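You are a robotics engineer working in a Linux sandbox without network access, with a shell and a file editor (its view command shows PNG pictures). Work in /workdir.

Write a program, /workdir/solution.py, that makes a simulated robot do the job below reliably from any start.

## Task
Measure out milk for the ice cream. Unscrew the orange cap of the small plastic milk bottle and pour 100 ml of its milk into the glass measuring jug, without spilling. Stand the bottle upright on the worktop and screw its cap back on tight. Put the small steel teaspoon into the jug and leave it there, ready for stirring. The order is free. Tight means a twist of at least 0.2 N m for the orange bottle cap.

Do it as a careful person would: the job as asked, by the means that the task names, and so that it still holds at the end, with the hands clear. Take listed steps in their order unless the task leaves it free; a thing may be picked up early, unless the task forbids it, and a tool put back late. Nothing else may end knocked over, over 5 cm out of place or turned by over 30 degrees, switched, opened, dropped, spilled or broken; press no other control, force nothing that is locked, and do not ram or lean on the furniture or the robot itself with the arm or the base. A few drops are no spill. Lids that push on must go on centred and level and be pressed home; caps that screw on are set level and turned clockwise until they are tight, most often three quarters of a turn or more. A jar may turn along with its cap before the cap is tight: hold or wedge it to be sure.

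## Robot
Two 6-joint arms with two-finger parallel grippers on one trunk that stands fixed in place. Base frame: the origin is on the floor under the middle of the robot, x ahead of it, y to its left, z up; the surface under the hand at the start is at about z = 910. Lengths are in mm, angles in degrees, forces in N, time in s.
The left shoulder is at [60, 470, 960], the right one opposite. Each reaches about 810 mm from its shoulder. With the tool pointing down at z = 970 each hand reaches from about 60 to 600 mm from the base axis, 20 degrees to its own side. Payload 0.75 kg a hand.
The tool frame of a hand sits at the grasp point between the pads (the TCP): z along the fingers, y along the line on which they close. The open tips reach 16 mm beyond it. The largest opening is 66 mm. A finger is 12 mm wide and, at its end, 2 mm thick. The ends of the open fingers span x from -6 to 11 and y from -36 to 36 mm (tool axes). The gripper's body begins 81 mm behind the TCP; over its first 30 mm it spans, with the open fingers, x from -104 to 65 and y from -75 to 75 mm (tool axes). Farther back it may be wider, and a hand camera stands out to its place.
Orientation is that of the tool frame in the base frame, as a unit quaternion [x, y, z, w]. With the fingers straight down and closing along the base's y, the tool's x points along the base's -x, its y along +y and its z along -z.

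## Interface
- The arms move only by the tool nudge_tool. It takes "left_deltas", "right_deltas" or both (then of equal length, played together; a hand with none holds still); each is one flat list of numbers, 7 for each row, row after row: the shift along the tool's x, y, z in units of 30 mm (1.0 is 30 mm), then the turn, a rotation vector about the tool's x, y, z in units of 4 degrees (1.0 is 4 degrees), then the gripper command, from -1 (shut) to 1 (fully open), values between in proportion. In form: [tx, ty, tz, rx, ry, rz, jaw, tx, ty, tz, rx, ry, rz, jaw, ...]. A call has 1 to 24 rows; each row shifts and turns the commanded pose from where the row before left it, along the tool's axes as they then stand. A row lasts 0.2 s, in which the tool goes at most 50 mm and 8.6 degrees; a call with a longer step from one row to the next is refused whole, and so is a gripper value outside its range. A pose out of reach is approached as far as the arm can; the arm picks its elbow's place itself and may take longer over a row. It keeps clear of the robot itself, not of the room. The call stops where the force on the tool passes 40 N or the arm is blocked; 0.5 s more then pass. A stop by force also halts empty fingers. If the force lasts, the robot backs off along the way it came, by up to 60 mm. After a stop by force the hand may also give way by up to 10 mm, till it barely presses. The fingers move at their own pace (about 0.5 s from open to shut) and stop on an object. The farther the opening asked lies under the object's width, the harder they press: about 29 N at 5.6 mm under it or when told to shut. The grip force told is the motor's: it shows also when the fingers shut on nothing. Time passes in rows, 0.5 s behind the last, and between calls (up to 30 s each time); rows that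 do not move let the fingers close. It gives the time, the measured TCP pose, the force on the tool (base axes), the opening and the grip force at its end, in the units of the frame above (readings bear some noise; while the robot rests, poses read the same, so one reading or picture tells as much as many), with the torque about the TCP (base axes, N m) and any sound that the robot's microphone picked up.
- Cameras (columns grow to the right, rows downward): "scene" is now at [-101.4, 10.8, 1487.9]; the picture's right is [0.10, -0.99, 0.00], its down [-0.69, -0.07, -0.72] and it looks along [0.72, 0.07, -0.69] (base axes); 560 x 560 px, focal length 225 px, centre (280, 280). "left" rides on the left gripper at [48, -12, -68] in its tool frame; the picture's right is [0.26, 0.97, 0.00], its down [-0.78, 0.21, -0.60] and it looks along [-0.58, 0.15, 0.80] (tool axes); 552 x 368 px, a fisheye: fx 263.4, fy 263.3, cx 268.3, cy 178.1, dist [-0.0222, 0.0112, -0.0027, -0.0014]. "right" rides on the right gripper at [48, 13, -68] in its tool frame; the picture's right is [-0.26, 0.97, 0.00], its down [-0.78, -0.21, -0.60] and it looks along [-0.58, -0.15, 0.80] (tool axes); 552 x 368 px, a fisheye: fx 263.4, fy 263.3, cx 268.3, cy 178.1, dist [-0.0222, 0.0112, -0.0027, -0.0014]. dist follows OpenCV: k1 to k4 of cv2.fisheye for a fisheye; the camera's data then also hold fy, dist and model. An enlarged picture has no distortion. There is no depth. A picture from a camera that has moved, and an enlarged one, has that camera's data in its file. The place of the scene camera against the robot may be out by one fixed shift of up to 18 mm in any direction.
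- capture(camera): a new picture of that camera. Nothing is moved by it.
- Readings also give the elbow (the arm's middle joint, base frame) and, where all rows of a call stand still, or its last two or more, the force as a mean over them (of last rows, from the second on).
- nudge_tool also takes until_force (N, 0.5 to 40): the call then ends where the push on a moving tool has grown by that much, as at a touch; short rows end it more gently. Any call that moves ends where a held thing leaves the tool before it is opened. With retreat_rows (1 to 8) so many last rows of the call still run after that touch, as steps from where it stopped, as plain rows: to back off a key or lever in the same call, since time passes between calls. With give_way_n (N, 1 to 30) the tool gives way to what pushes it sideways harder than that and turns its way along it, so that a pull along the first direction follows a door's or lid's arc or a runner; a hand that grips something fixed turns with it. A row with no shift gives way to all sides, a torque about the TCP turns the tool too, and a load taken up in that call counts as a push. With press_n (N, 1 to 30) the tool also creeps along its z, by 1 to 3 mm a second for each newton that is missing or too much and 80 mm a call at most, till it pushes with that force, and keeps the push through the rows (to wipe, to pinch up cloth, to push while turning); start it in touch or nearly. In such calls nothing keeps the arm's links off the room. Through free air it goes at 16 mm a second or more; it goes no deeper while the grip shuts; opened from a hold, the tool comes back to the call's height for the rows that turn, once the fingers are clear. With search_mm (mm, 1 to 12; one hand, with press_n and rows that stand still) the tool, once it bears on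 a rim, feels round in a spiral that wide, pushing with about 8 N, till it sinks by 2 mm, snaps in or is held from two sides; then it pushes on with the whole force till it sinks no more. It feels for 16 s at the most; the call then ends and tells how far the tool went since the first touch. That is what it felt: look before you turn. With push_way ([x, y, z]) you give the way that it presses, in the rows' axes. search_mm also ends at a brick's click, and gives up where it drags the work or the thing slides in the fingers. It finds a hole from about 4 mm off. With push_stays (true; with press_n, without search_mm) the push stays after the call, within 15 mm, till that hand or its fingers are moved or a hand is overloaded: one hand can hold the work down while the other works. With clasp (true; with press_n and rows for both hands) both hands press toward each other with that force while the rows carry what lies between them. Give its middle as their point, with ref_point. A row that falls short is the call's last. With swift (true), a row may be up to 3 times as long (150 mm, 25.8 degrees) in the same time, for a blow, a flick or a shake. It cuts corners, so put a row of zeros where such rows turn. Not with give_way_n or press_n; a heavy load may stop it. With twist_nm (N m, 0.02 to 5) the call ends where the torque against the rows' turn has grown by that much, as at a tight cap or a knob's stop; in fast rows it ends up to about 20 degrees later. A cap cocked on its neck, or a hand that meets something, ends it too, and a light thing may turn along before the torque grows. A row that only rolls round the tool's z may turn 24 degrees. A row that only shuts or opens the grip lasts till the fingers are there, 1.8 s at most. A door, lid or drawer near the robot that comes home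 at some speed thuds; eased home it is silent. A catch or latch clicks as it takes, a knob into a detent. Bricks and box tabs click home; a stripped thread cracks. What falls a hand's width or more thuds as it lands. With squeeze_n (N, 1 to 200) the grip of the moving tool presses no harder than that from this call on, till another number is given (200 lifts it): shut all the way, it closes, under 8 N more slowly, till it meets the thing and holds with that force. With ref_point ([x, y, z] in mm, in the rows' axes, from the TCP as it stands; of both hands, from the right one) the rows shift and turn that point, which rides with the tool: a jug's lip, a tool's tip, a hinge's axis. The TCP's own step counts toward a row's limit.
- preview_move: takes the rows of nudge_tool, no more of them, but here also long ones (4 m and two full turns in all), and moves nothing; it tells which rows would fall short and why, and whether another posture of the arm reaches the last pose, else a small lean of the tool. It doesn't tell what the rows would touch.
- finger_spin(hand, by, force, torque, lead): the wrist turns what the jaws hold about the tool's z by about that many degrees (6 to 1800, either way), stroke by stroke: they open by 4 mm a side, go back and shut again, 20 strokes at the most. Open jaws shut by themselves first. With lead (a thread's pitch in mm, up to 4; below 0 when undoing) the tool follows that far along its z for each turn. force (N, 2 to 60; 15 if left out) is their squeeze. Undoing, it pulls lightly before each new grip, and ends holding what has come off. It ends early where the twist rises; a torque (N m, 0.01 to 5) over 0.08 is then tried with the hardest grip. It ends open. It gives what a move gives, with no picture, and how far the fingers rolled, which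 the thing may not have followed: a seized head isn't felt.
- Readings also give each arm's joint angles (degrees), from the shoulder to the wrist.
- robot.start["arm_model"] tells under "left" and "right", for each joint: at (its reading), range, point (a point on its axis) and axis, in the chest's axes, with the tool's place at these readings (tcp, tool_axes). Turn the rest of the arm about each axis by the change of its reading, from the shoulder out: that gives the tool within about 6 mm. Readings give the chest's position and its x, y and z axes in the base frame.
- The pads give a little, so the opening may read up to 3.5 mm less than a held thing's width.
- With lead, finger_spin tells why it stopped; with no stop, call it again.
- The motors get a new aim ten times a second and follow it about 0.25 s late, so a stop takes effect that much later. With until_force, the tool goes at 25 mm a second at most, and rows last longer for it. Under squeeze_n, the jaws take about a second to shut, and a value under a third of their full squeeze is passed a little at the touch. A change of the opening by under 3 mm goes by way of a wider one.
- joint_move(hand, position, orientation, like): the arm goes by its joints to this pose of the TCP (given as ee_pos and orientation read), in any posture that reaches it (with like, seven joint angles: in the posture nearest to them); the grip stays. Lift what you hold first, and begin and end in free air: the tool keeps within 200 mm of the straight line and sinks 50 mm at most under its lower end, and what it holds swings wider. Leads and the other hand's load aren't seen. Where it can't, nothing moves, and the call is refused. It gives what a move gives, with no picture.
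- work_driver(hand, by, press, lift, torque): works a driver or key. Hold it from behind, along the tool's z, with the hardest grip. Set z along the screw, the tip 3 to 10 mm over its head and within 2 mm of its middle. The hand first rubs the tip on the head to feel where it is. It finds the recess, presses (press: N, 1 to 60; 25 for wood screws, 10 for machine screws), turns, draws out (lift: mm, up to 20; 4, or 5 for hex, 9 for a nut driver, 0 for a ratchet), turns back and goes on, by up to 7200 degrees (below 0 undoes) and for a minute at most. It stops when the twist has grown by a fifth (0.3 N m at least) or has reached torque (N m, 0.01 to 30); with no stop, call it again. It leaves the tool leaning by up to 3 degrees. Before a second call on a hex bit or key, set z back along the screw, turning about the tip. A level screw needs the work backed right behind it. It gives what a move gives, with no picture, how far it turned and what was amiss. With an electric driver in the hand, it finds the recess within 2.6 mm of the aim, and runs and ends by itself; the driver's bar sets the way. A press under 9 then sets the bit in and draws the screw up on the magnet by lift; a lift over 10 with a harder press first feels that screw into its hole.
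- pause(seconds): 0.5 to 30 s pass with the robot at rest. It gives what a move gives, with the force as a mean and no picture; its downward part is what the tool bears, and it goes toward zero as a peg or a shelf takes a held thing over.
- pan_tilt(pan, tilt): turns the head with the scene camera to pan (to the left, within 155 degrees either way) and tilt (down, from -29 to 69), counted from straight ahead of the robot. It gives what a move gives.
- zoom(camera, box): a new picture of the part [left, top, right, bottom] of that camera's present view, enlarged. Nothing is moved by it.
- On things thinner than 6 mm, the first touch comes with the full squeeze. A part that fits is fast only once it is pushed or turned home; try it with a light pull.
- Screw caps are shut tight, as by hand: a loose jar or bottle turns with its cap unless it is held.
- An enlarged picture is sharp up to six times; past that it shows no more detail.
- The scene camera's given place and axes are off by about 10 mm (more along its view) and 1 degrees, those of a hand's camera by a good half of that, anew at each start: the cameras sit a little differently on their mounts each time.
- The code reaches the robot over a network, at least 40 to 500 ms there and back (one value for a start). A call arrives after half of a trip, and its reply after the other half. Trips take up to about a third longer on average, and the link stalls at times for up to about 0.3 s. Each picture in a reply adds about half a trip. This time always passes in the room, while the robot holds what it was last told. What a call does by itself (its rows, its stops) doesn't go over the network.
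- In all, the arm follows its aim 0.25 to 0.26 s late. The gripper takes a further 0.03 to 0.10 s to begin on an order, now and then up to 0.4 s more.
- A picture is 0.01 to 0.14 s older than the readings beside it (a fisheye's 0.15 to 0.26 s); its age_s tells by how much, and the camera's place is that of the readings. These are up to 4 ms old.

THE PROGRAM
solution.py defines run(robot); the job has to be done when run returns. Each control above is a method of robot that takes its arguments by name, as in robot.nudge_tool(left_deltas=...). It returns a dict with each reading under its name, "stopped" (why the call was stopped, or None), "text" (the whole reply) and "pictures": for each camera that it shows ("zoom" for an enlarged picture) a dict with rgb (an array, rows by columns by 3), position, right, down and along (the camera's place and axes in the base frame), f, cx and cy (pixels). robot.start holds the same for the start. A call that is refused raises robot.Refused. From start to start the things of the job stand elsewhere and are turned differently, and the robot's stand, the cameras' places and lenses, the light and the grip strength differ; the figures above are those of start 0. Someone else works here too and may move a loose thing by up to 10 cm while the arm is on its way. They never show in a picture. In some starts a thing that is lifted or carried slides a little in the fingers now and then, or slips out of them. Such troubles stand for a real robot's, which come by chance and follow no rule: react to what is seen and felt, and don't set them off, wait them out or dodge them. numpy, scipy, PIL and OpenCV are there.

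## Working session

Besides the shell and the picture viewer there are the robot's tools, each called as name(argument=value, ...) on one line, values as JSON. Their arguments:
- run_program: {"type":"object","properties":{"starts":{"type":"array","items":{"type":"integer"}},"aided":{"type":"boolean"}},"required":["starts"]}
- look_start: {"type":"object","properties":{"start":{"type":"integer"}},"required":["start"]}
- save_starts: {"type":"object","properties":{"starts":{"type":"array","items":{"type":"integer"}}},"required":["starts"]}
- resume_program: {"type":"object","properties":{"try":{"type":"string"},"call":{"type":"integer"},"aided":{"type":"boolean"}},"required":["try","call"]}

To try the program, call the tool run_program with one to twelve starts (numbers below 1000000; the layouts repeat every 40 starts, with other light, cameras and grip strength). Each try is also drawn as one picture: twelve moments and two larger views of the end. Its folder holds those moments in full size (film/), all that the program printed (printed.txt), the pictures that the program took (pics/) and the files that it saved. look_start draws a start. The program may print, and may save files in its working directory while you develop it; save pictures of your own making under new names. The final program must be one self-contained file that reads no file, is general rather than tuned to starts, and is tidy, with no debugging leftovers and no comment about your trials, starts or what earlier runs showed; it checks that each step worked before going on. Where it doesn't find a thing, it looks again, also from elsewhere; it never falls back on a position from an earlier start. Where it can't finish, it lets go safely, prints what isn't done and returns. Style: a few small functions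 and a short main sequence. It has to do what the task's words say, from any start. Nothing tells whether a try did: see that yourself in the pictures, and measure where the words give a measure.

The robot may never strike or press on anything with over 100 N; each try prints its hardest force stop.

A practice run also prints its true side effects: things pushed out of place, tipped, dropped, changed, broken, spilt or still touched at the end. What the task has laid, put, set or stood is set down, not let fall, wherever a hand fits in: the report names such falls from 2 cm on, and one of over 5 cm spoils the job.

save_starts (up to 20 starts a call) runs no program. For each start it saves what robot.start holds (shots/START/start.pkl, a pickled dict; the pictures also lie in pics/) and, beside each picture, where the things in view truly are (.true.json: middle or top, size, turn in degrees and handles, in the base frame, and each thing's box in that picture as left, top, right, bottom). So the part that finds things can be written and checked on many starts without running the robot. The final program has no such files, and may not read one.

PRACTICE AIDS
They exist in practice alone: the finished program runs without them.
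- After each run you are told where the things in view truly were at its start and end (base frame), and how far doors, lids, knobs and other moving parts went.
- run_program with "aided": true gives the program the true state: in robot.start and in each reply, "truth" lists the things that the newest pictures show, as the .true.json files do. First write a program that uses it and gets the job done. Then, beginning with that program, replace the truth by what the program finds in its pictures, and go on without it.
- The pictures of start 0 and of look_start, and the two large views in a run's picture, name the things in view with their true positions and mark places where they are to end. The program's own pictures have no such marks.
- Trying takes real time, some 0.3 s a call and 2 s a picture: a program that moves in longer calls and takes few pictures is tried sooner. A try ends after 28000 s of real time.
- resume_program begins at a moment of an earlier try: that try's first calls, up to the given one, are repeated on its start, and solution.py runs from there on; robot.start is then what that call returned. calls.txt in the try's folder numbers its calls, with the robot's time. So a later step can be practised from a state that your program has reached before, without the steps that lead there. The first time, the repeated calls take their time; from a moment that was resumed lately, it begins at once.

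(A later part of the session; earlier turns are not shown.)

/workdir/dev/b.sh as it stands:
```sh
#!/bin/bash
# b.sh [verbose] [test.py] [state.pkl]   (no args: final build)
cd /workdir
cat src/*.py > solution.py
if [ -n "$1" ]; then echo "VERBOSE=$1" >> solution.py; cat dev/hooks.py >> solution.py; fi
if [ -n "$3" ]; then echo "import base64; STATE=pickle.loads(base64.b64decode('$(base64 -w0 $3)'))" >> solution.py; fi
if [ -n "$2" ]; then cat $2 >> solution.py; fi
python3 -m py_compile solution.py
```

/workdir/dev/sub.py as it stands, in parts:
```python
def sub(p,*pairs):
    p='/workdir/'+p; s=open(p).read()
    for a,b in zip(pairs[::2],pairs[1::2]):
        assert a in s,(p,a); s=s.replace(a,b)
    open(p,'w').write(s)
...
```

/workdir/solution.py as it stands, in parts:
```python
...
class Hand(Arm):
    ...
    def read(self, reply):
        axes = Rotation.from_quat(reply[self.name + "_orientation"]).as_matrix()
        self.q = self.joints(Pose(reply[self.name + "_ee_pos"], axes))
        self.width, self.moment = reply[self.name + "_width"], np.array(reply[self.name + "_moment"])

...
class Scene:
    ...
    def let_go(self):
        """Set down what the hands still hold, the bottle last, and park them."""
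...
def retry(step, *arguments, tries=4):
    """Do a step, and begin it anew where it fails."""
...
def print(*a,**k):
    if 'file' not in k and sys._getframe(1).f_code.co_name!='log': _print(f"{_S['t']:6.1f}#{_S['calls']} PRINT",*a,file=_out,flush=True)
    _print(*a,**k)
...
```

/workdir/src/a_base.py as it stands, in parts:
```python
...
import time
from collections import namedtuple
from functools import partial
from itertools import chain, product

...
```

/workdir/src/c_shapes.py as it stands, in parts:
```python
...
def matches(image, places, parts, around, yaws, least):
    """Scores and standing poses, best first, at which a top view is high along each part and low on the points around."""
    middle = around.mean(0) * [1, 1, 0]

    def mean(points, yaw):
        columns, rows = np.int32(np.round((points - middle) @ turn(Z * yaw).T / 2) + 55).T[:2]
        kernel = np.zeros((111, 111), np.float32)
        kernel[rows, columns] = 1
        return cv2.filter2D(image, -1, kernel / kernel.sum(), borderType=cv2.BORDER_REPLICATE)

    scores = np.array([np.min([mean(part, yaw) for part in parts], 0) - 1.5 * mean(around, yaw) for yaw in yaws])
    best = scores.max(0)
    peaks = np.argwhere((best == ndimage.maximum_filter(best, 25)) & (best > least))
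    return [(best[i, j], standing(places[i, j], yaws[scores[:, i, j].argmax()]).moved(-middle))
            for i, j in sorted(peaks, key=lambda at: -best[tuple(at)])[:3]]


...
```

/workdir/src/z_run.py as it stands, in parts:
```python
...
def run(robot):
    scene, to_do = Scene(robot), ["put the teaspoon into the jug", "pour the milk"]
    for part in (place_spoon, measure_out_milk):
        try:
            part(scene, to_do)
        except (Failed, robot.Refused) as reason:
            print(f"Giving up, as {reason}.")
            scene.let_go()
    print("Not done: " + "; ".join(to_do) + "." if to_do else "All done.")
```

```bash
cd /workdir && cat src/f_spoon.py src/g_bottle.py
```

```text
# ---------------------------------------------------------------- the teaspoon

SPOON_HOLD, TIPS, BOWL_TIP = 32, 16, np.array([138, 0, 8])


def spoon_grasp(hand, spoon, tubes):
    """The most upright grasp of the handle, as the tool's pose in the spoon's frame."""
    options = [(abs(pitch + 3) + 3 * abs(roll) + 2 * abs(yaw),
                Pose(X * (SPOON_HOLD + abs(roll) / 2), turn(Z * yaw) @ turn(X * roll) @ turn(Y * (180 + pitch))))
               for pitch, roll, yaw in product(range(-24, 25, 8), range(-24, 25, 8), (0, 7, -7))]
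    return best_of([(cost, tips.moved(-Z * TIPS)) for cost, tips in options],
                   lambda grasp: (hand.room((spoon @ grasp).moved(-Z * back), tubes) for back in (0, 45)))


def spoon_drop(hand, grasp, jug, tubes):
    """The tool's poses with the held spoon over the jug, and on its bottom, leaning as far as there is room."""
    bowl = grasp.inv @ BOWL_TIP
    lean = np.degrees(np.arctan2(bowl[2] - TIPS, -bowl[0]))

    def holding(azimuth, slope, offset, height):
        axes = pointing(azimuth, 90 - slope + lean) @ turn(Z * 180)
        return Pose(jug.p + turn(Z * azimuth) @ [offset, 0, height] - axes @ bowl, axes)

    ahead = heading(jug.p - hand.shoulder)
    options = [(slope + abs(abs(swing) - 20) / 10,
                (holding(ahead + swing, slope + 14, -35, JUG_TOP + 22), holding(ahead + swing, slope, -40, 8)))
               for swing, slope in product((-65, -50, -35, -22, -14, 14, 22, 35, 50, 65), (54, 60, 66, 72, 78))]
    return best_of(options, lambda poses: (hand.room(pose, tubes) for pose in poses), 8)


def spoon_plan(scene):
    """The hand to take the spoon, and where it has to lay it for the other one if it cannot reach the jug."""
    spoon, jug, tubes, grasps, merits = scene.places[SPOON], scene.places[JUG], scene.tubes, {}, {}
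    for hand in scene.hands:
        room, grasp = grasps[hand] = spoon_grasp(hand, hand.own(spoon), tubes(hand))
        room = min(room, spoon_drop(hand, grasp, hand.own(jug), tubes(hand))[0])
        if room > 3:
            merits[hand] = min(room, 8) + 30 * abs(grasp.R[2, 2])
    if merits:
        return max(merits, key=merits.get), None
    taker, other = sorted(scene.hands, key=lambda hand: gap(hand.shoulder, jug.p))
    giver = other if grasps[other][0] > -5 else taker
    upright = Pose([SPOON_HOLD, 0, TIPS], turn(Y * 180))

    def rooms(place):
        yield giver.room(giver.own(place) @ grasps[giver][1], tubes(giver))
        yield from (taker.room(taker.own(place) @ upright + Z * height, tubes(taker)) for height in (0, 45))

    options = [(abs(x - 380) + abs(y) / 2 + abs(yaw - 20) / 3, standing([x, y], yaw).moved(-X * SPOON_HOLD))
               for x, y, yaw in product((380, 420), (0, 60, -60), range(-100, 101, 20))]
    return giver, best_of(options, rooms)[1]


def see_spoon(hand, near):
    """The spoon as a hand sees it. Steel may hardly show, so less will do where it lies as expected."""
    quality, spoon = find(hand.look(), SPOON, near, 170)
    if quality < 0.4 or quality < SPOON.enough and gap(spoon.p, near.p) > 25:
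        raise Failed("the hand did not see the teaspoon")
    return spoon


def pick_spoon(scene, hand):
    """Grip the handle with the fingertips and lift it."""
    spoon = hand.own(scene.places[SPOON])
    for back in (100, 45, 45, 45):
        room, grasp = spoon_grasp(hand, spoon, scene.tubes(hand))
        if room < -5:
            raise Failed("there is no room to grip the teaspoon")
        over = (spoon @ grasp).moved([back / 5, 0, -back])
        (hand.travel if back > 45 or gap(over.p, hand.goal.p) > 70 else hand.go)(over)
        spoon, before = see_spoon(hand, spoon), spoon
        if back == 45 and gap(spoon @ SPOON.middle, before @ SPOON.middle) < 15:
            break
    pose, hand.jaw = standing(spoon.p, heading(spoon.R[:, 0])) @ grasp, -0.2
    hand.touch_down(pose, 14, 22)
    hand.move(hand.goal - Z * 16 * abs(pose.R[2, 1]), free=False)
    hand.grip(-1)
    if hand.move(hand.pose + Z * 40, step=10) or not EMPTY < hand.width < 14:
        lay_down(hand, pose)
        raise Failed("the teaspoon was not in the fingers")
    hand.seat, hand.rest = grasp.inv, pose


def lay_down(hand, pose):
    hand.touch_down(pose, 14, 22)
    hand.grip(-0.2)
    hand.move(pose.moved(-Z * 45))
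    hand.jaw = 1


def stand_spoon(scene, hand):
    """Stand the held spoon in the jug and let it lean there."""
    for _ in range(4):
        planned = scene.places[JUG]
        jug = hand.own(planned)
        over, inside = spoon_drop(hand, hand.seat.inv, jug, scene.tubes(hand))[1]
        hand.travel(over, 270)
        if gap(scene.look_for(JUG, again=False).p, planned.p) < 10:
            break
    hand.go(inside + Z * 60, step=14)
    seen, share = fit(hand.look(), jug_shape, jug, (8, 8, 8, 0.2, 0.2, 3))
    if share > 0.25:
        over, inside = over + (seen.p - jug.p), inside + (seen.p - jug.p)
    hand.go(inside + Z * 20, step=12)
    hand.go(inside + Z * 2, step=6)
    hand.grip(0)
    hand.move(inside.moved(-Z * 15) + Z * 20, step=8)
    hand.move(over.moved(-Z * 15))
    hand.park()


def jug_floor(scene):
    """How dark the jug's bottom looks, cell by cell."""
    view, jug = scene.head.study_jug(scene.places[JUG])
    cells = np.array([[x, y, 14] for x, y in product(range(-50, 51, 2), repeat=2) if np.hypot(x, y) < 50])
    return view.sample("dark", view.project(jug @ cells))


def put_spoon_in_jug(scene):
    for _ in range(3):
        scene.let_go()
        scene.look_for(JUG), scene.look_for(BOTTLE), scene.look_for(SPOON)
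        empty, (hand, relay) = jug_floor(scene), spoon_plan(scene)
        scene.sight(hand)
        pick_spoon(scene, hand)
        if not relay:
            stand_spoon(scene, hand)
            if np.mean(np.abs(jug_floor(scene) - empty) > 0.3) < 0.015:
                raise Failed("the teaspoon does not show in the jug")
            return
        pose = hand.own(relay) @ hand.seat.inv
        hand.travel(pose + Z * 30)
        lay_down(hand, pose)
    raise Failed("no hand can take the teaspoon to the jug")


# ---------------------------------------------------------------- holding the bottle

GRIP_HEIGHT, GRIP_PITCH, CARRY_HEIGHT, LIFTING_REACH, ROLL = 68, 12, 140, 495, 160
SIDE_GRIP = Pose(Z * GRIP_HEIGHT, pointing(0, GRIP_PITCH))


def side_grasp(hand, place, tubes, backs=(0, 80, 170)):
    """The tool's pose round the bottle's label. It points a little forward of the arm, so that the wrist stays bent."""
    ahead = heading(place - hand.shoulder)
    options = [(abs(swing - 22), standing(place, ahead - hand.side * swing) @ SIDE_GRIP) for swing in range(16, 77, 6)]
    return best_of(options, lambda grasp: (hand.room(grasp.moved(-Z * back), tubes) for back in backs))


def top_grasp(hand, place, roll):
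    """The tool's pose on the cap, rolled clockwise."""
    return Pose(standing(place) @ (Z * (CAP_MIDDLE + 7)), pointing(heading(place - hand.shoulder) - roll, 90))


def workplace(scene, pourer, helper):
    """A free place where one hand can hold the bottle from the side while the other turns its cap."""
    tubes = scene.tubes(pourer, bottle=False)

    def rooms(place):
        yield helper.room(top_grasp(helper, place, 0) + Z * 20, tubes)
        yield from (side_grasp(hand, place, tubes)[0] for hand in (pourer, helper))
        yield from (gap(place, foot) - radius - wall - 60 for foot, radius, wall, _ in tubes)

    options = [(abs(x - 355) + abs(y - 130), standing([x, -helper.side * y]).p)
               for x, y in product((355, 380, 405), range(130, 251, 20))]
    return best_of(options, rooms)[1]


def take_bottle(scene, hand):
    """Close a hand round the standing bottle, looking at it again and again on the way."""
    bottle = hand.own(scene.look_for(BOTTLE))
    for back in (170, 170, 100, 60, 40):
        room, grasp = side_grasp(hand, bottle.p, scene.tubes(hand, bottle=False))
        if room < -5:
            raise Failed(f"the {hand.name} hand has no room to grip the bottle")
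        if gap(hand.goal.p, grasp.moved(-Z * back).p) > 110:
            hand.travel(grasp.moved(-Z * back))
        hand.go(grasp.moved(-Z * back), tries=3 if back < 100 else 1)
        bottle, before = scene.compare(hand, BOTTLE) if back == 170 else hand.locate(BOTTLE, bottle), bottle
        if not bottle or back < 170 and gap(bottle.p, before.p) > 20:
            hand.go(grasp.moved(-Z * 170))
            raise Failed("the bottle was not where it had been")
    grasp = standing(bottle.p, heading(grasp.R[:, 2])) @ SIDE_GRIP
    hand.go(grasp.moved(-Z * 32), tries=3)
    if hand.move(grasp.moved(Z * 2), step=8) or not close_on_bottle(hand):
        hand.release()
        raise Failed("the bottle was not in the fingers")


def close_on_bottle(hand):
    if not 54 < hand.grip(-1) < 63:
        return False
    hand.seat = hand.pose.inv @ standing(hand.pose.p, heading(hand.pose.R[:, 2]))
    return check_seat(hand)


def check_seat(hand):
    """Look how the bottle sits in the fingers. Tells if they still hold it well by its label."""
    view = hand.look()
    guess = sweep(view, held_bottle_shape, [(hand.pose @ hand.seat).moved(Z * z) for z in range(-75, 10)], 3)
    bottle, share = fit(view, held_bottle_shape, guess, (3, 1, 4, 0.5, 3, 0.01), pivot=GRIP_HEIGHT)
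    if share > 0.4:
        hand.seat = hand.pose.inv @ bottle
    return hand.width > 54 and hand.seat.inv.p[2] < GRIP_HEIGHT + 12


def stand_bottle(hand, place):
    """Lower the held bottle upright onto a place below it."""
    pose = standing(place, heading(hand.goal.R[:, 2])) @ hand.seat.inv
    if hand.pose.p[2] > pose.p[2] + 30:
        hand.move(pose + Z * 30, step=14)
    if not hand.touch_down(pose, 12, 40):
        raise Failed("the bottle did not meet the worktop")


def regrip(hand):
    """Let the bottle settle on the worktop, and take it anew by its label."""
    grasp = standing((hand.pose @ hand.seat).p, heading(hand.pose.R[:, 2])) @ SIDE_GRIP
    hand.grip(1)
    if np.linalg.norm(grasp.p - hand.pose.p) > 6:
        hand.move(grasp, step=5, tries=2)
    if not close_on_bottle(hand):
        raise Failed("the bottle was not in the fingers")


def lift_bottle(hand):
    """Lift the held bottle higher than the jug. Where the arm is too far out to bear it, draw it in first."""
    hand.aim = hand.q
    for _ in range(3):
        excess = hand.stretch(hand.pose) - LIFTING_REACH
        if excess > 0:
            inward = -unit(hand.pose.R[:, 2] * [1, 1, 0])
            hand.move(hand.pose + inward * (excess + 15) + Z * 6, step=5, free=False)
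    hand.rest, hand.laden = hand.pose, True
    for height, step in ((25, 6), (CARRY_HEIGHT, 14)):
        stopped = hand.move(hand.rest + Z * height, step=step)
        if not check_seat(hand) or stopped:
            stand_bottle(hand, (hand.rest @ hand.seat).p)
            regrip(hand)
            raise Failed("the bottle slid in the fingers")


def bring_bottle(hand, grasp):
    """Carry the lifted bottle to where the hand would have it in that grasp, and stand it there."""
    bottle = grasp @ SIDE_GRIP.inv
    hand.go(bottle @ hand.seat.inv + Z * CARRY_HEIGHT, step=18, angle=4)
    check_seat(hand)
    stand_bottle(hand, bottle.p)


def fetch_bottle(scene, pourer, helper):
    """Stand the bottle at the workplace, unless it is there."""
    scene.let_go()
    scene.look_for(JUG)
    bottle = scene.look_for(BOTTLE)
    place = workplace(scene, pourer, helper)
    if gap(bottle.p, place) > 25:
        grasps = {hand: side_grasp(hand, hand.own(bottle).p, scene.tubes(hand, bottle=False)) for hand in scene.hands}
        hand = max(grasps, key=lambda hand: 10 * min(grasps[hand][0], 8) - hand.stretch(grasps[hand][1]))
        take_bottle(scene, hand)
        retry(lift_bottle, hand)
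        retry(bring_bottle, hand, side_grasp(hand, hand.own(standing(place)).p, scene.tubes(hand, bottle=False))[1])
        hand.release()
        scene.places[BOTTLE] = standing(place)
```

```bash
cd /workdir && cat src/h_cap.py src/i_pour.py; cat dev/hooks.py
```

```text
# ---------------------------------------------------------------- the cap
# A cap's pose is that of the bottle on which it would sit tight.

def twist(hand, angles, rise, **options):
    """Roll the held cap clockwise through some angles, rising evenly. Gives the reason if it stopped early."""
    cap = hand.goal @ hand.seat
    poses = [cap.moved(Z * rise * k / len(angles), -Z * angle) @ hand.seat.inv for k, angle in enumerate(angles)]
    return hand.follow([hand.angles(pose) for pose in poses], free=False, **options)


def check_cap(hand, view):
    """Look how the cap sits in the fingers."""
    guess = sweep(view, held_cap_shape, [hand.pose @ (hand.seat + [x, 0, z])
                                         for x, z in product(range(-6, 7), range(-4, 13))], 3)
    cap, share = fit(view, held_cap_shape, guess, (3, 1, 3, 0.01, 0.01, 0.01), (6, 3, 2))
    if not 34 < hand.width < 44 or share < 0.4:
        raise Failed("the cap was not in the fingers")
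    hand.seat = hand.pose.inv @ cap


def study_bottle(scene, hand):
    """Look at the free-standing bottle from two sides, so that the hand learns to point straight down on it."""
    bottle = hand.own(scene.places[BOTTLE])
    for roll in (40 * hand.side, -40 * hand.side):
        first = roll * hand.side > 0
        (hand.travel if first else hand.go)(top_grasp(hand, bottle.p, roll).moved([105, 0, -45]))
        bottle = scene.compare(hand, BOTTLE) if first else hand.locate(BOTTLE, bottle)
        if not bottle:
            raise Failed(f"the {hand.name} hand did not see the bottle")
    return bottle


def grip_cap(hand, bottle):
    """Come down on the cap with the wrist rolled clockwise, looking at it on the way, and grip it by its middle."""
    hand.go(top_grasp(hand, bottle.p, 20) + Z * 45)
    for height in (40, 24, 0, 0, 0):
        grasp = top_grasp(hand, bottle.p, ROLL) + Z * (bottle.p[2] - WORKTOP)
        if height == 0 and np.linalg.norm(hand.pose.p - grasp.p) < 1.2:
            break
        hand.go(grasp + Z * height, step=8, angle=7, tries=1 if height else 2)
        bottle, share = fit(hand.look(), cap_shape, bottle, (6, 6, 3, 0.01, 0.01, 0.01), (40, 20, 12, 6, 3, 2))
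        if share < 0.5:
            hand.go(grasp + Z * 45)
            raise Failed(f"the {hand.name} hand did not see the cap")
    hand.grip(-1)
    hand.seat = hand.pose.inv @ bottle
    check_cap(hand, hand.look())


def unscrew(hand):
    """Turn the gripped cap off and lift it. Gives the bottle's pose, turned as the cap was when it came off."""
    bottle = hand.pose @ hand.seat
    twist(hand, np.arange(0, -2 * ROLL - 1, -6.4), rise=4)
    hand.move(hand.goal + Z * 12, step=3, free=False)
    if (hand.pose @ hand.seat).p[2] - bottle.p[2] < 9:
        raise Failed("the cap did not come off")
    hand.go(hand.goal + Z * 16, step=8)
    check_cap(hand, hand.look())
    hand.rest = Pose(standing(bottle.p).p + [0, -90 * hand.side, TIPS], hand.goal.R)
    return bottle.moved(angles=Z * 2 * ROLL)


def find_neck(hand, bottle, shape, within):
    """Look past the held cap at the neck, within some mm of where it is expected. Gives the bottle's pose."""
    view = hand.look()
    check_cap(hand, view)
    shifts = product(np.arange(-within, within + 1, 1.5), repeat=2)
    guess = sweep(view, shape, [bottle + [x, y, 0] for x, y in shifts], 2)
    view = zoom(hand.robot, hand.name, view, guess @ (Z * NECK), 70)
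    bottle, share = fit(view, shape, guess, (3, 3, 0.01, 0.01, 0.01, 0.01), (12, 6, 3, 3))
    if share < 0.25:
        raise Failed("the bottle's neck was not seen")
    return bottle


def set_cap_on(hand, bottle, aside):
    """Centre the held cap over the neck, `aside` from where that seems to be, and lower it. Tells if it went on."""
    for height, step in ((36, 10), (21, 4)):
        hand.go(bottle @ hand.seat.inv + Z * height, step=step)
    for _ in range(6):
        bottle = find_neck(hand, bottle, half_neck_shape, 4.5)
        off = (bottle @ (aside + Z * NECK) - hand.pose @ hand.seat @ (Z * NECK)) * [1, 1, 0]
        if np.linalg.norm(off) < 0.8:
            break
        hand.trim(0.65 * off)
    hand.move(hand.goal - Z * 22, step=3, free=False)
    return (hand.pose @ hand.seat).p[2] - bottle.p[2] < 9


def screw_on(hand, bottle):
    """Set the held cap on the neck and turn it until it is tight."""
    hand.travel((bottle @ hand.seat.inv).moved([-25, 0, -42]))
    bottle = find_neck(hand, bottle, neck_shape, 21)
    for aside in (0 * X, 0 * X, X, -X, Y, -Y, 2 * X, -2 * X):
        if not set_cap_on(hand, bottle, 1.2 * aside):
            continue
        start = hand.q[5]
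        stopped = twist(hand, np.arange(0, 2 * ROLL + 1, 4), rise=-3, twist_nm=0.3)
        turned = abs(hand.q[5] - start)
        if stopped and turned > 200:
            hand.send([hand.command.moved(angles=Z * 0.6 * k) for k in range(1, 5)])
            hand.rest = None
            return
        twist(hand, np.arange(0, -turned, -6.4), rise=6)
    raise Failed("the cap did not go on")


def open_bottle(scene, pourer, helper):
    """Leaves the bottle standing in one hand and its cap in the other. Gives the bottle's pose as that one sees it."""
    fetch_bottle(scene, pourer, helper)
    bottle, place = study_bottle(scene, helper), scene.places[BOTTLE].p
    take_bottle(scene, pourer)
    if gap(scene.places[BOTTLE].p, place) > 10:
        raise Failed("the bottle was moved")
    grip_cap(helper, bottle)
    return unscrew(helper)


# ---------------------------------------------------------------- pouring

MILK, JUG_FLOOR, MOUTH, FLOW, ML_PER_DEGREE = 100, 7, 180, 75, 13


def milk_in(view, jug):
    """How many ml the jug holds, going by the far edge of the milk; 0 if that does not show.

    The edge lies higher than the level, most of all where the milk climbs the glass as a bright band.
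    """
    def clarity(channel, z, angles):
        edge = arc(jug.inv @ view.camera.p, jug_bore(z), z, angles)
        return contrast(view, jug, [Edge(channel, 0.02, edge, towards_axis(edge))], 1)

    heights = np.arange(JUG_FLOOR + 2, 40, 0.1)
    far = ndimage.gaussian_filter1d([clarity("bright", z, np.linspace(105, 255, 70)) for z in heights], 4)
    top = heights[far.argmax()]
    level = top - (3.2 if clarity("dark", top, np.linspace(-70, 70, 60)) > -0.1 else 1.4)
    depth = max(level - JUG_FLOOR, 0) if far.max() > 0.42 else 0
    return np.pi * jug_bore(JUG_FLOOR + depth / 2) ** 2 * depth / 1000


def tipping(hand, jug, azimuth, tilt):
    """The tool's pose with the held bottle beside the jug and higher than its rim, tipped towards it."""
    label = standing(jug.p, azimuth).moved([0, -130 * hand.side, JUG_TOP + np.interp(tilt, [0, 60], [90, 62])])
    bottle = label.moved(angles=-X * hand.side * tilt).moved(-Z * GRIP_HEIGHT)
    return Pose(bottle @ (Z * MOUTH), (bottle @ SIDE_GRIP).R).moved(-(hand.seat @ (Z * MOUTH)))


def pouring_azimuth(hand, jug, tubes):
    azimuths = heading(jug.p - hand.shoulder) - hand.side * np.arange(30, 81, 5)
    return best_of([(abs(azimuth - 12), azimuth) for azimuth in azimuths],
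                   lambda azimuth: (hand.room(tipping(hand, jug, azimuth, tilt), tubes) for tilt in (0, 50, 90)))[1]


def dose(scene, hand, pose):
    """Tip the bottle a little further each time, and let the milk settle in between, until the jug holds enough.

    Only the wrist rolls, away from the pose for FLOW degrees, as it repeats best.
    """
    def hold(tilt, angle):
        hand.go(pose.moved(angles=Z * hand.side * (FLOW - tilt)), angle=angle)
        scene.robot.pause(seconds=3)

    volume = step = 0
    while scene.tilt < 95:
        hold(scene.tilt - 12, 2)
        view, jug = scene.head.study_jug(scene.places[JUG])
        volume = milk_in(view, jug) or volume and volume + ML_PER_DEGREE * step
        if volume > MILK - 4:
            return
        if gap(scene.head.grounded(jug).p, scene.places[JUG].p) > 12:
            raise Failed("the jug was moved")
        if not check_seat(hand):
            raise Failed("the bottle slid in the fingers")
        step = min(0.6 * (MILK - 3 - volume) / ML_PER_DEGREE, 2.5)
        scene.tilt += step
        hold(scene.tilt, 1.2)
    raise Failed("the milk was not seen to reach its mark")


def pour_milk(scene, hand, grasp):
    """Lift the open bottle, pour, and stand it again where the hand has it in that grasp. Gives the ml in the jug."""
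    retry(lift_bottle, hand)
    jug = hand.own(scene.look_for(JUG, again=False))
    tipped = partial(tipping, hand, jug, pouring_azimuth(hand, jug, scene.tubes(hand, bottle=False)))
    try:
        hand.go(tipped(0), step=18, angle=4)
        hand.go(tipped(30), angle=3)
        dose(scene, hand, tipped(FLOW))
    finally:
        if hand.seat:
            for tilt in (30, 0):
                if (hand.goal @ hand.seat).R[2, 2] < np.cos(np.radians(tilt + 10)):
                    hand.move(tipped(tilt), angle=3)
            retry(bring_bottle, hand, grasp)
            regrip(hand)
    volume = milk_in(*scene.head.study_jug(scene.look_for(JUG, again=False)))
    if volume < MILK - 7:
        raise Failed(f"the jug shows only {volume:.0f} ml")
    return volume



# ======== dev hooks ========
import pickle, traceback
np.set_printoptions(precision=1,suppress=True,linewidth=200)
VERBOSE=globals().get('VERBOSE',0); _S={'t':0,'n':0,'calls':0,'truth':{}}; _out=open('log.txt','w')
def log(*a,v=1):
    print(f"{_S['t']:6.1f}#{_S['calls']}",*a,file=_out,flush=True)
    if v<=VERBOSE: print(f"{_S['t']:5.0f}",*a)
class Spy:
    def __init__(s,r): s._r=r; s.start=r.start; s.Refused=r.Refused; s._note(r.start)
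    def _note(s,r):
        if 'time' in r: _S['t']=r['time']; _S['last']=r
        _S['truth'].update({t['name']:t for t in r.get('truth',[])})
    def __getattr__(s,n):
        f=getattr(s._r,n)
        def g(**k):
            _S['calls']+=1; r=f(**k); s._note(r)
            if r.get("stopped"): log("STOPPED",r["stopped"][:110],v=int("torque" in r["stopped"]))
            extra=[l for l in r['text'].split('\n') if l and not l.startswith(('left_','right_','chest','head','time')) and 'allow a turn' not in l and not l.startswith(('stops so far','stopped in'))]
            if extra and n in('nudge_tool','pause'): log('TEXT',extra)
            return r
        return g
def _draw(v,shape,p,name):
    im=cv2.resize(v.rgb,None,fx=2,fy=2,interpolation=cv2.INTER_CUBIC)
    if p is not None:
        for e in shape(p.inv@v.camera.p):
            for u in v.project(p@e.points)*2: cv2.circle(im,tuple(np.clip(np.nan_to_num(u),-9999,9999).astype(int)),1,(255,0,255),-1)
    cv2.imwrite(f"f{_S['calls']:03d}_{name}.jpg",im[...,::-1])
    pickle.dump((v.camera.p,v.camera.R,None if p is None else (p.p,p.R)),open(f"f{_S['calls']:03d}_{name}.pkl",'wb'))
def _p(p): return 'None' if p is None else f"{p.p} r{rotvec(p.R)}"
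def _tr(*names): return ' '.join(f"{n[-6:]}:{t['centre']},{t['yaw']},{t['tilt']}" for n in names for t in [_S['truth'].get(n)] if t)
_TN={'teaspoon':'teaspoon','jug':'glass measuring jug','bottle':'small milk bottle','cap':'orange bottle cap'}
def _wrap(owner,name,after):
    f=getattr(owner,name) if owner else globals().get(name)
    if f is None: return
    def g(*a,**k):
        r=f(*a,**k); after(r,*a,**k); return r
    setattr(owner,name,g) if owner else globals().__setitem__(name,g)
def _find(r,view,thing,near,within):
    log('find',thing.name,round(r[0],2),_p(r[1]),_tr(_TN.get(thing.name,'')),v=2); _draw(view,thing.shape,r[1],thing.name)
_wrap(None,'find',_find)
def _mv(r,h,*a,**k):
    L=_S['last']; log(h.name[0],f"p={h.pose.p} dp={h.pose.p-h.goal.p} dR={rotvec(h.pose.R@h.goal.R.T)} q={h.q.round().astype(int)} F={L[h.name+'_force']} M={L[h.name+'_moment']} w={h.width}",v=3)
_wrap(Hand,'follow',_mv)
_wrap(Hand,'grip',lambda r,h,j,**k:log(h.name[0],'grip',j,r,v=2))
_wrap(Hand,'learn',lambda r,h,*a,**k:log(h.name[0],'slack',h.slack,h.landmark,v=3))
_wrap(Hand,'touch_down',lambda r,h,p,*a,**k:log(h.name[0],'touch',r,h.pose.p-p.p,v=2))
def mark(name,**state):
    memo={}
    def dump(o):
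        if isinstance(o,Spy): return ('robot',)
        if isinstance(o,Thing): return ('thing',o.name)
        if isinstance(o,View): return ('obj','View',{'camera':dump(o.camera),**{k:('raw',getattr(o,k)) for k in('f','centre','lens')},'rgb':('raw',np.zeros(o.rgb.shape[:2]+(0,)))})
        if isinstance(o,(Pose,Hand,Scene,Head)): return ('obj',type(o).__name__,{k:dump(v) for k,v in o.__dict__.items()})
        if isinstance(o,tuple) and hasattr(o,'_fields'): return ('named',type(o).__name__,[dump(k) for k in o])
        if isinstance(o,(list,tuple)): return ('list',[dump(k) for k in o])
        if isinstance(o,dict): return ('dict',[(dump(k),dump(v)) for k,v in o.items()])
        return ('raw',o)
    pickle.dump({k:dump(v) for k,v in state.items()},open(name+'.pkl','wb')); log('MARK',name,_S['calls'],v=1)
Hand.laden=False
def restore(robot):
    def ld(o):
        if o[0]=='robot': return robot
        if o[0]=='thing': return {t.name:t for t in(SPOON,JUG,BOTTLE)}[o[1]]
        if o[0]=='list': return [ld(k) for k in o[1]]
        if o[0]=='named': return globals()[o[1]](*map(ld,o[2]))
        if o[0]=='dict': return {ld(k):ld(v) for k,v in o[1]}
        if o[0]=='obj':
            h=object.__new__(globals()[o[1]]); h.__dict__.update({k:ld(v) for k,v in o[2].items()}); return h
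        return o[1]
    return {k:ld(v) for k,v in STATE.items()}
_run=globals().get('run')
def run(robot):
    try: (globals().get('test') or _run)(Spy(robot))
    except SystemError: pass
    except Exception: log(traceback.format_exc(),v=9); log(traceback.format_exc()[-300:],v=0)
_wrap(None,'fit',lambda r,view,shape,guess,spread,*a,**k:(log('fit',shape.__name__,round(r[1],2),_p(r[0]),'d',r[0].p-guess.p,v=2),_draw(view,shape,r[0],shape.__name__)) if sys._getframe(2).f_code.co_name not in('find','jug_guesses','find_mount','<genexpr>') else 0)
import sys

_wrap(None,'check_seat',lambda r,h:log(h.name[0],'seat',r,h.width,_p(h.seat.inv@SIDE_GRIP.inv) if 0 else (h.seat.inv.p,rotvec(h.seat.inv.R@SIDE_GRIP.R.T)),_tr('small milk bottle'),v=1))
_wrap(None,'find_neck',lambda r,h,*a:log(h.name[0],'neck cap-neck',h.pose@h.seat@(Z*NECK)-r@(Z*NECK),'true',np.subtract(*[_S['truth'][n]['centre'] for n in('orange bottle cap','small milk bottle')])-Z*85 if len(_S['truth'])>2 else '',v=1))
_wrap(None,'set_cap_on',lambda r,h,b,a:log(h.name[0],'set_cap_on',r,(h.pose@h.seat).p-b.p,v=0))
_wrap(None,'check_cap',lambda r,h,v:log(h.name[0],'capseat',h.width,h.seat@(Z*CAP_MIDDLE),_tr('orange bottle cap','small milk bottle'),v=1))
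def _milk(r,view,jug):
    log('milk',round(r,1),_tr('small milk bottle'),v=1); _draw(view,lambda eye:[],jug,'milk')
    _S.setdefault('milk',[]).append(round(r))
_wrap(None,'milk_in',_milk)
_wrap(None,'open_bottle',lambda r,scene,p,h:mark('m1',scene=scene,bottle=r))
_wrap(None,'pour_milk',lambda r,scene,h,g:(log('milk',_S['milk'],round(scene.tilt,1),v=0),mark('m2',scene=scene,grasp=g)))
def _jf(r,scene):
    if 'jf' in _S: log('jug floor change',np.mean(np.abs(r-_S['jf'])>.3).round(3),v=1)
    _S['jf']=r
_wrap(None,'jug_floor',_jf)
_wrap(None,'screw_on',lambda r,h,b:log('tight',h.moment,v=0))
_wrap(None,'twist',lambda r,h,a,**k:log('twist',r and r[:30],h.q[5].round(),h.moment,v=1))
_print=print
def print(*a,**k):
    if 'file' not in k and sys._getframe(1).f_code.co_name!='log': _print(f"{_S['t']:6.1f}#{_S['calls']} PRINT",*a,file=_out,flush=True)
    _print(*a,**k)
```

```bash
cd /workdir && cat dev/sub.py && python3 - <<'E'
exec(open('dev/sub.py').read())
sub('src/a_base.py',"from collections import namedtuple\n","from collections import namedtuple\nfrom contextlib import suppress\n")
sub('src/z_run.py',"""            print(f"Giving up, as {reason}.")
            scene.let_go()
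""","""            print(f"Giving up, as {reason}.")
            with suppress(Failed, robot.Refused):
                retry(scene.let_go)
""")
E
dev/b.sh && awk 'length>120{print FILENAME": "FNR": "length}' solution.py; time timeout 560 python3 dev/dry.py - "[15,25,26,30,32,35,4]" 2>&1 | tail -40
```

```text
def sub(p,*pairs):
    p='/workdir/'+p; s=open(p).read()
    for a,b in zip(pairs[::2],pairs[1::2]):
        assert a in s,(p,a); s=s.replace(a,b)
    open(p,'w').write(s)
def cut(p,a,b,new):
    p='/workdir/'+p; s=open(p).read(); i=s.index(a); j=s.index(b,i) if b else len(s)
    open(p,'w').write(s[:i]+new+s[j:])
solution.py: 302: 122
The jug holds 96 ml.
All done.
15 160 383 {'jug': '4@lift_bottle', 'bottle': '6@stand_spoon', 'arms': '14@screw_on'} 
The jug holds 96 ml.
All done.
25 159 377 {'arms': '14@screw_on'} 
The jug holds 96 ml.
All done.
26 156 370 {'arms': '14@screw_on'} 
The jug holds 96 ml.
All done.
30 157 372 {'arms': '14@screw_on'} 
The jug holds 96 ml.
All done.
32 159 384 {'arms': '14@screw_on'} 
The jug holds 96 ml.
All done.
35 157 370 {'arms': '14@screw_on'} 
The jug holds 96 ml.
All done.
4 137 350 {'jug': '2@stand_spoon', 'arms': '14@screw_on'} 
real	0m44.371s
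user	0m43.766s
sys	0m0.190s
```

```bash
cd /workdir && sed -n 302p solution.py && python3 - <<'E'
exec(open('dev/sub.py').read())
sub('src/c_shapes.py','"""Scores and standing poses, best first, at which a top view is high along each part and low on the points around."""','"""Scores and standing poses, best first, at which a top view is high along each part and low around them."""')
E
dev/b.sh 0 && wc -l solution.py && ls runs | tail -3
```

```text
    """Scores and standing poses, best first, at which a top view is high along each part and low on the points around."""
1376 solution.py
041_start2
041_start23
041_start24
```

run_program(starts=[105,106,110,112,115,135])

```text
start 105: the program ran to its end; ended at 686 s after 415 calls; force stops 0; side effects: none; picture: runs/042_start105/film.png
truly, at the start (base frame, mm): small milk bottle middle [597.0, -138.0, 1000.0], turned -32.0 degrees; glass measuring jug middle [626.0, 64.0, 968.0], turned -95.0 degrees; quartz worktop top [630.0, -40.0, 910.0], turned -90.0 degrees; teaspoon middle [404.0, 44.0, 917.0], turned 53.0 degrees; steel pot middle [661.0, 466.0, 1000.0], turned -64.0 degrees; top left drawer unit drawer middle [472.0, 622.0, 779.0], slid to 0.0 (shut 0.0, open 475.0); orange bottle cap middle [597.0, -138.0, 1085.0], turned -32.0 degrees
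truly, at the end (base frame, mm): small milk bottle middle [352.0, -132.0, 1000.0], turned -8.0 degrees; glass measuring jug middle [624.0, 65.0, 968.0], turned -97.0 degrees; quartz worktop top [630.0, -40.0, 910.0], turned -90.0 degrees; teaspoon middle [623.0, 35.0, 957.0], turned 130.0 degrees; orange bottle cap middle [352.0, -132.0, 1085.0], turned 45.0 degrees; steel pot middle [661.0, 466.0, 1000.0], turned -64.0 degrees; top left drawer unit drawer middle [472.0, 622.0, 779.0], slid to 0.0 (shut 0.0, open 475.0)
truly, parts that move: top left drawer unit drawer slides from 0 (shut) to 475 (open) mm: 0 at the start, 0 to 0 on the way, 0 at the end; kitchen scale tare button slides from 0 (shut) to 2 (open) mm: -0 at the start, -0 to -0 on the way, -0 at the end
  467 milk [0, 0, 0, 0, 0, 5, 52, 84, 86, 102, 102] 79.1
The jug holds 102 ml.
  495 r set_cap_on False [ 4.6  5.5 16.6]
  512 r set_cap_on False [ 4.4  6.6 16.5]
  525 r set_cap_on False [ 4.8  3.2 16.3]
  543 r set_cap_on False [ 4.6  6.9 16.7]
  556 r set_cap_on False [ 5.2  6.4 16.3]
  568 r set_cap_on False [ 0.1  0.8 16.6]
  578 r set_cap_on False [ 8.2  4.9 16.8]
  599 r set_cap_on False [-1.4  7.6 17. ]
Trying again, as the cap did not go on.
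  618 r set_cap_on False [ 1.9  1.  11.2]
  625 r set_cap_on False [ 5.4  4.5 16.5]
  643 r set_cap_on True [ 0.7 -0.4  4.5]
  662 tight [0.1 0.  0.5]
All done.

start 106: the program ran to its end; ended at 568 s after 329 calls; force stops 0; side effects: none; picture: runs/042_start106/film.png
truly, at the start (base frame, mm): small milk bottle middle [414.0, -201.0, 1000.0], turned -76.0 degrees; glass measuring jug middle [580.0, -64.0, 968.0], turned 11.0 degrees; quartz worktop top [630.0, -40.0, 910.0], turned -90.0 degrees; teaspoon middle [377.0, 169.0, 917.0], turned -104.0 degrees; orange bottle cap middle [414.0, -201.0, 1085.0], turned -76.0 degrees; steel pot middle [661.0, 466.0, 1000.0], turned -64.0 degrees; black pot trivet middle [620.0, 550.0, 919.0], turned -90.0 degrees; top left drawer unit drawer middle [472.0, 622.0, 779.0], slid to 0.0 (shut 0.0, open 475.0)
truly, at the end (base frame, mm): small milk bottle middle [370.0, 138.0, 1000.0], turned -45.0 degrees; glass measuring jug middle [580.0, -64.0, 968.0], turned 12.0 degrees; quartz worktop top [630.0, -40.0, 910.0], turned -90.0 degrees; teaspoon middle [612.0, -57.0, 958.0], turned -113.0 degrees; orange bottle cap middle [370.0, 138.0, 1085.0], turned 4.0 degrees; steel pot middle [661.0, 466.0, 1000.0], turned -64.0 degrees; black pot trivet middle [620.0, 550.0, 919.0], turned -90.0 degrees; top left drawer unit drawer middle [472.0, 622.0, 779.0], slid to 0.0 (shut 0.0, open 475.0)
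truly, parts that move: top left drawer unit drawer slides from 0 (shut) to 475 (open) mm: 0 at the start, 0 to 0 on the way, 0 at the end; left base cupboard door turns from 0 (shut) to 108 (open) degrees: 0 at the start, 0 to 0 on the way, 0 at the end; kitchen scale tare button slides from 0 (shut) to 2 (open) mm: -0 at the start, -0 to -0 on the way, -0 at the end
Trying again, as the hand did not see the teaspoon.
Trying again, as the bottle was moved.
  506 milk [0, 0, 0, 0, 0, 5, 50, 81, 94, 96, 98, 99] 79.2
The jug holds 99 ml.
  524 l set_cap_on True [ 0.7 -1.5  3.9]
  542 tight [0.3 0.1 0.6]
All done.

start 110: the program ran to its end; ended at 540 s after 328 calls; force stops 0; side effects: none; picture: runs/042_start110/film.png
truly, at the start (base frame, mm): small milk bottle middle [608.0, -240.0, 1000.0], turned 154.0 degrees; glass measuring jug middle [626.0, -13.0, 968.0], turned -97.0 degrees; quartz worktop top [630.0, -140.0, 910.0], turned -90.0 degrees; teaspoon middle [448.0, 68.0, 917.0], turned -100.0 degrees; kitchen scale tare button middle [524.0, 680.0, 929.0], slid to -0.0 (shut 0.0, open 2.0); steel pot middle [661.0, 366.0, 1000.0], turned -64.0 degrees; orange bottle cap middle [608.0, -240.0, 1085.0], turned 154.0 degrees; black pot trivet middle [620.0, 450.0, 919.0], turned -90.0 degrees; top left drawer unit drawer middle [472.0, 522.0, 779.0], slid to 0.0 (shut 0.0, open 475.0); short wooden spoon middle [610.0, 612.0, 918.0], turned 0.0 degrees
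truly, at the end (base frame, mm): small milk bottle middle [342.0, 93.0, 1000.0], turned 170.0 degrees; glass measuring jug middle [626.0, -13.0, 968.0], turned -97.0 degrees; quartz worktop top [630.0, -140.0, 910.0], turned -90.0 degrees; teaspoon middle [625.0, -32.0, 957.0], turned -119.0 degrees; orange bottle cap middle [342.0, 93.0, 1085.0], turned -139.0 degrees; steel pot middle [661.0, 366.0, 1000.0], turned -64.0 degrees; black pot trivet middle [620.0, 450.0, 919.0], turned -90.0 degrees; top left drawer unit drawer middle [472.0, 522.0, 779.0], slid to 0.0 (shut 0.0, open 475.0); short wooden spoon middle [610.0, 612.0, 918.0], turned 0.0 degrees
truly, parts that move: kitchen scale tare button slides from 0 (shut) to 2 (open) mm: -0 at the start, -0 to -0 on the way, -0 at the end; top left drawer unit drawer slides from 0 (shut) to 475 (open) mm: 0 at the start, 0 to 0 on the way, 0 at the end; left base cupboard door turns from 0 (shut) to 108 (open) degrees: 0 at the start, 0 to 0 on the way, 0 at the end
Trying again, as the bottle was moved.
  469 milk [0, 0, 0, 0, 0, 26, 60, 78, 99, 98] 78.6
The jug holds 98 ml.
  497 l set_cap_on True [ 1.  -2.8  4.2]
  516 tight [0.  0.1 0.1]
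All done.

start 112: the program ran to its end; ended at 493 s after 284 calls; force stops 0; side effects: none; picture: runs/042_start112/film.png
truly, at the start (base frame, mm): small milk bottle middle [593.0, -358.0, 1000.0], turned -20.0 degrees; glass measuring jug middle [610.0, 19.0, 968.0], turned 97.0 degrees; quartz worktop top [630.0, -90.0, 910.0], turned -90.0 degrees; teaspoon middle [434.0, -114.0, 917.0], turned 130.0 degrees; orange bottle cap middle [593.0, -358.0, 1085.0], turned -20.0 degrees; steel pot middle [661.0, 416.0, 1000.0], turned -64.0 degrees; black pot trivet middle [620.0, 500.0, 919.0], turned -90.0 degrees; top left drawer unit drawer middle [472.0, 572.0, 779.0], slid to 0.0 (shut 0.0, open 475.0); short wooden spoon middle [610.0, 662.0, 918.0], turned 0.0 degrees
truly, at the end (base frame, mm): small milk bottle middle [355.0, -141.0, 1000.0], turned 18.0 degrees; glass measuring jug middle [608.0, 21.0, 968.0], turned 97.0 degrees; quartz worktop top [630.0, -90.0, 910.0], turned -90.0 degrees; teaspoon middle [609.0, 51.0, 957.0], turned -154.0 degrees; orange bottle cap middle [355.0, -141.0, 1085.0], turned 66.0 degrees; steel pot middle [661.0, 416.0, 1000.0], turned -64.0 degrees; top left drawer unit drawer middle [472.0, 572.0, 779.0], slid to 0.0 (shut 0.0, open 475.0)
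truly, parts that move: top left drawer unit drawer slides from 0 (shut) to 475 (open) mm: 0 at the start, 0 to 0 on the way, 0 at the end; kitchen scale tare button slides from 0 (shut) to 2 (open) mm: -0 at the start, -0 to -0 on the way, -0 at the end
Trying again, as the bottle was moved.
  434 milk [0, 0, 0, 0, 0, 7, 52, 89, 91, 92, 98, 99] 78.9
The jug holds 99 ml.
  453 r set_cap_on True [2.  0.4 4. ]
  472 tight [-0.2  0.2  0.3]
All done.

start 115: the program ran to its end; ended at 604 s after 337 calls; force stops 0; side effects: none; picture: runs/042_start115/film.png
truly, at the start (base frame, mm): small milk bottle middle [569.0, -198.0, 1000.0], turned 53.0 degrees; glass measuring jug middle [635.0, -38.0, 968.0], turned 167.0 degrees; quartz worktop top [680.0, -90.0, 910.0], turned -90.0 degrees; teaspoon middle [430.0, 4.0, 917.0], turned -77.0 degrees; orange bottle cap middle [569.0, -198.0, 1085.0], turned 53.0 degrees; steel pot middle [711.0, 416.0, 1000.0], turned -64.0 degrees
truly, at the end (base frame, mm): small milk bottle middle [325.0, 123.0, 1000.0], turned 74.0 degrees; glass measuring jug middle [635.0, -38.0, 968.0], turned 167.0 degrees; quartz worktop top [680.0, -90.0, 910.0], turned -90.0 degrees; teaspoon middle [617.0, -30.0, 957.0], turned -148.0 degrees; orange bottle cap middle [325.0, 123.0, 1085.0], turned 130.0 degrees; steel pot middle [711.0, 416.0, 1000.0], turned -64.0 degrees; black pot trivet middle [670.0, 500.0, 919.0], turned -90.0 degrees; top left drawer unit drawer middle [522.0, 572.0, 779.0], slid to 0.0 (shut 0.0, open 475.0)
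truly, parts that move: left base cupboard door turns from 0 (shut) to 108 (open) degrees: 0 at the start, 0 to 0 on the way, 0 at the end; top left drawer unit drawer slides from 0 (shut) to 475 (open) mm: 0 at the start, 0 to 0 on the way, 0 at the end
Trying again, as the bottle slid in the fingers.
  484 milk [0, 0, 0, 0, 0, 32, 68, 81, 96, 97, 96] 78.1
The jug holds 96 ml.
  503 l set_cap_on False [ 3.1 -5.  14.3]
  524 l set_cap_on False [ 7.2 -8.7 14.8]
  544 l set_cap_on False [ 2.8 -3.4 11.5]
  557 l set_cap_on True [ 1.9 -3.1  5.6]
  576 tight [0.2 0.4 0.2]
All done.

start 135: the program ran to its end; ended at 558 s after 300 calls; force stops 0; side effects: none; picture: runs/042_start135/film.png
truly, at the start (base frame, mm): small milk bottle middle [630.0, -294.0, 1000.0], turned -89.0 degrees; glass measuring jug middle [606.0, -120.0, 968.0], turned -111.0 degrees; quartz worktop top [680.0, -190.0, 910.0], turned -90.0 degrees; teaspoon middle [414.0, 29.0, 917.0], turned -163.0 degrees; orange bottle cap middle [630.0, -294.0, 1085.0], turned -89.0 degrees; kitchen scale tare button middle [574.0, 630.0, 929.0], slid to -0.0 (shut 0.0, open 2.0); steel pot middle [711.0, 316.0, 1000.0], turned -64.0 degrees; top left drawer unit drawer middle [522.0, 472.0, 779.0], slid to 0.0 (shut 0.0, open 475.0)
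truly, at the end (base frame, mm): small milk bottle middle [342.0, 130.0, 1000.0], turned -40.0 degrees; glass measuring jug middle [606.0, -120.0, 968.0], turned -111.0 degrees; quartz worktop top [680.0, -190.0, 910.0], turned -90.0 degrees; teaspoon middle [602.0, -139.0, 958.0], turned -127.0 degrees; orange bottle cap middle [342.0, 130.0, 1085.0], turned 7.0 degrees; steel pot middle [711.0, 316.0, 1000.0], turned -64.0 degrees; top left drawer unit drawer middle [522.0, 472.0, 779.0], slid to 0.0 (shut 0.0, open 475.0); black pot trivet middle [670.0, 400.0, 919.0], turned -90.0 degrees
truly, parts that move: kitchen scale tare button slides from 0 (shut) to 2 (open) mm: -0 at the start, -0 to -0 on the way, -0 at the end; top left drawer unit drawer slides from 0 (shut) to 475 (open) mm: 0 at the start, 0 to 0 on the way, 0 at the end; left base cupboard door turns from 0 (shut) to 108 (open) degrees: 0 at the start, 0 to 0 on the way, 0 at the end
  453 milk [0, 0, 0, 0, 0, 23, 56, 86, 104, 104] 78.4
The jug holds 104 ml.
  480 l set_cap_on False [ 5.8 -6.9 16.4]
  499 l set_cap_on False [ 3.7 -3.3 15.5]
  512 l set_cap_on True [ 2.5 -3.6  4.2]
  532 tight [-0.   0.   0.6]
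All done.
```

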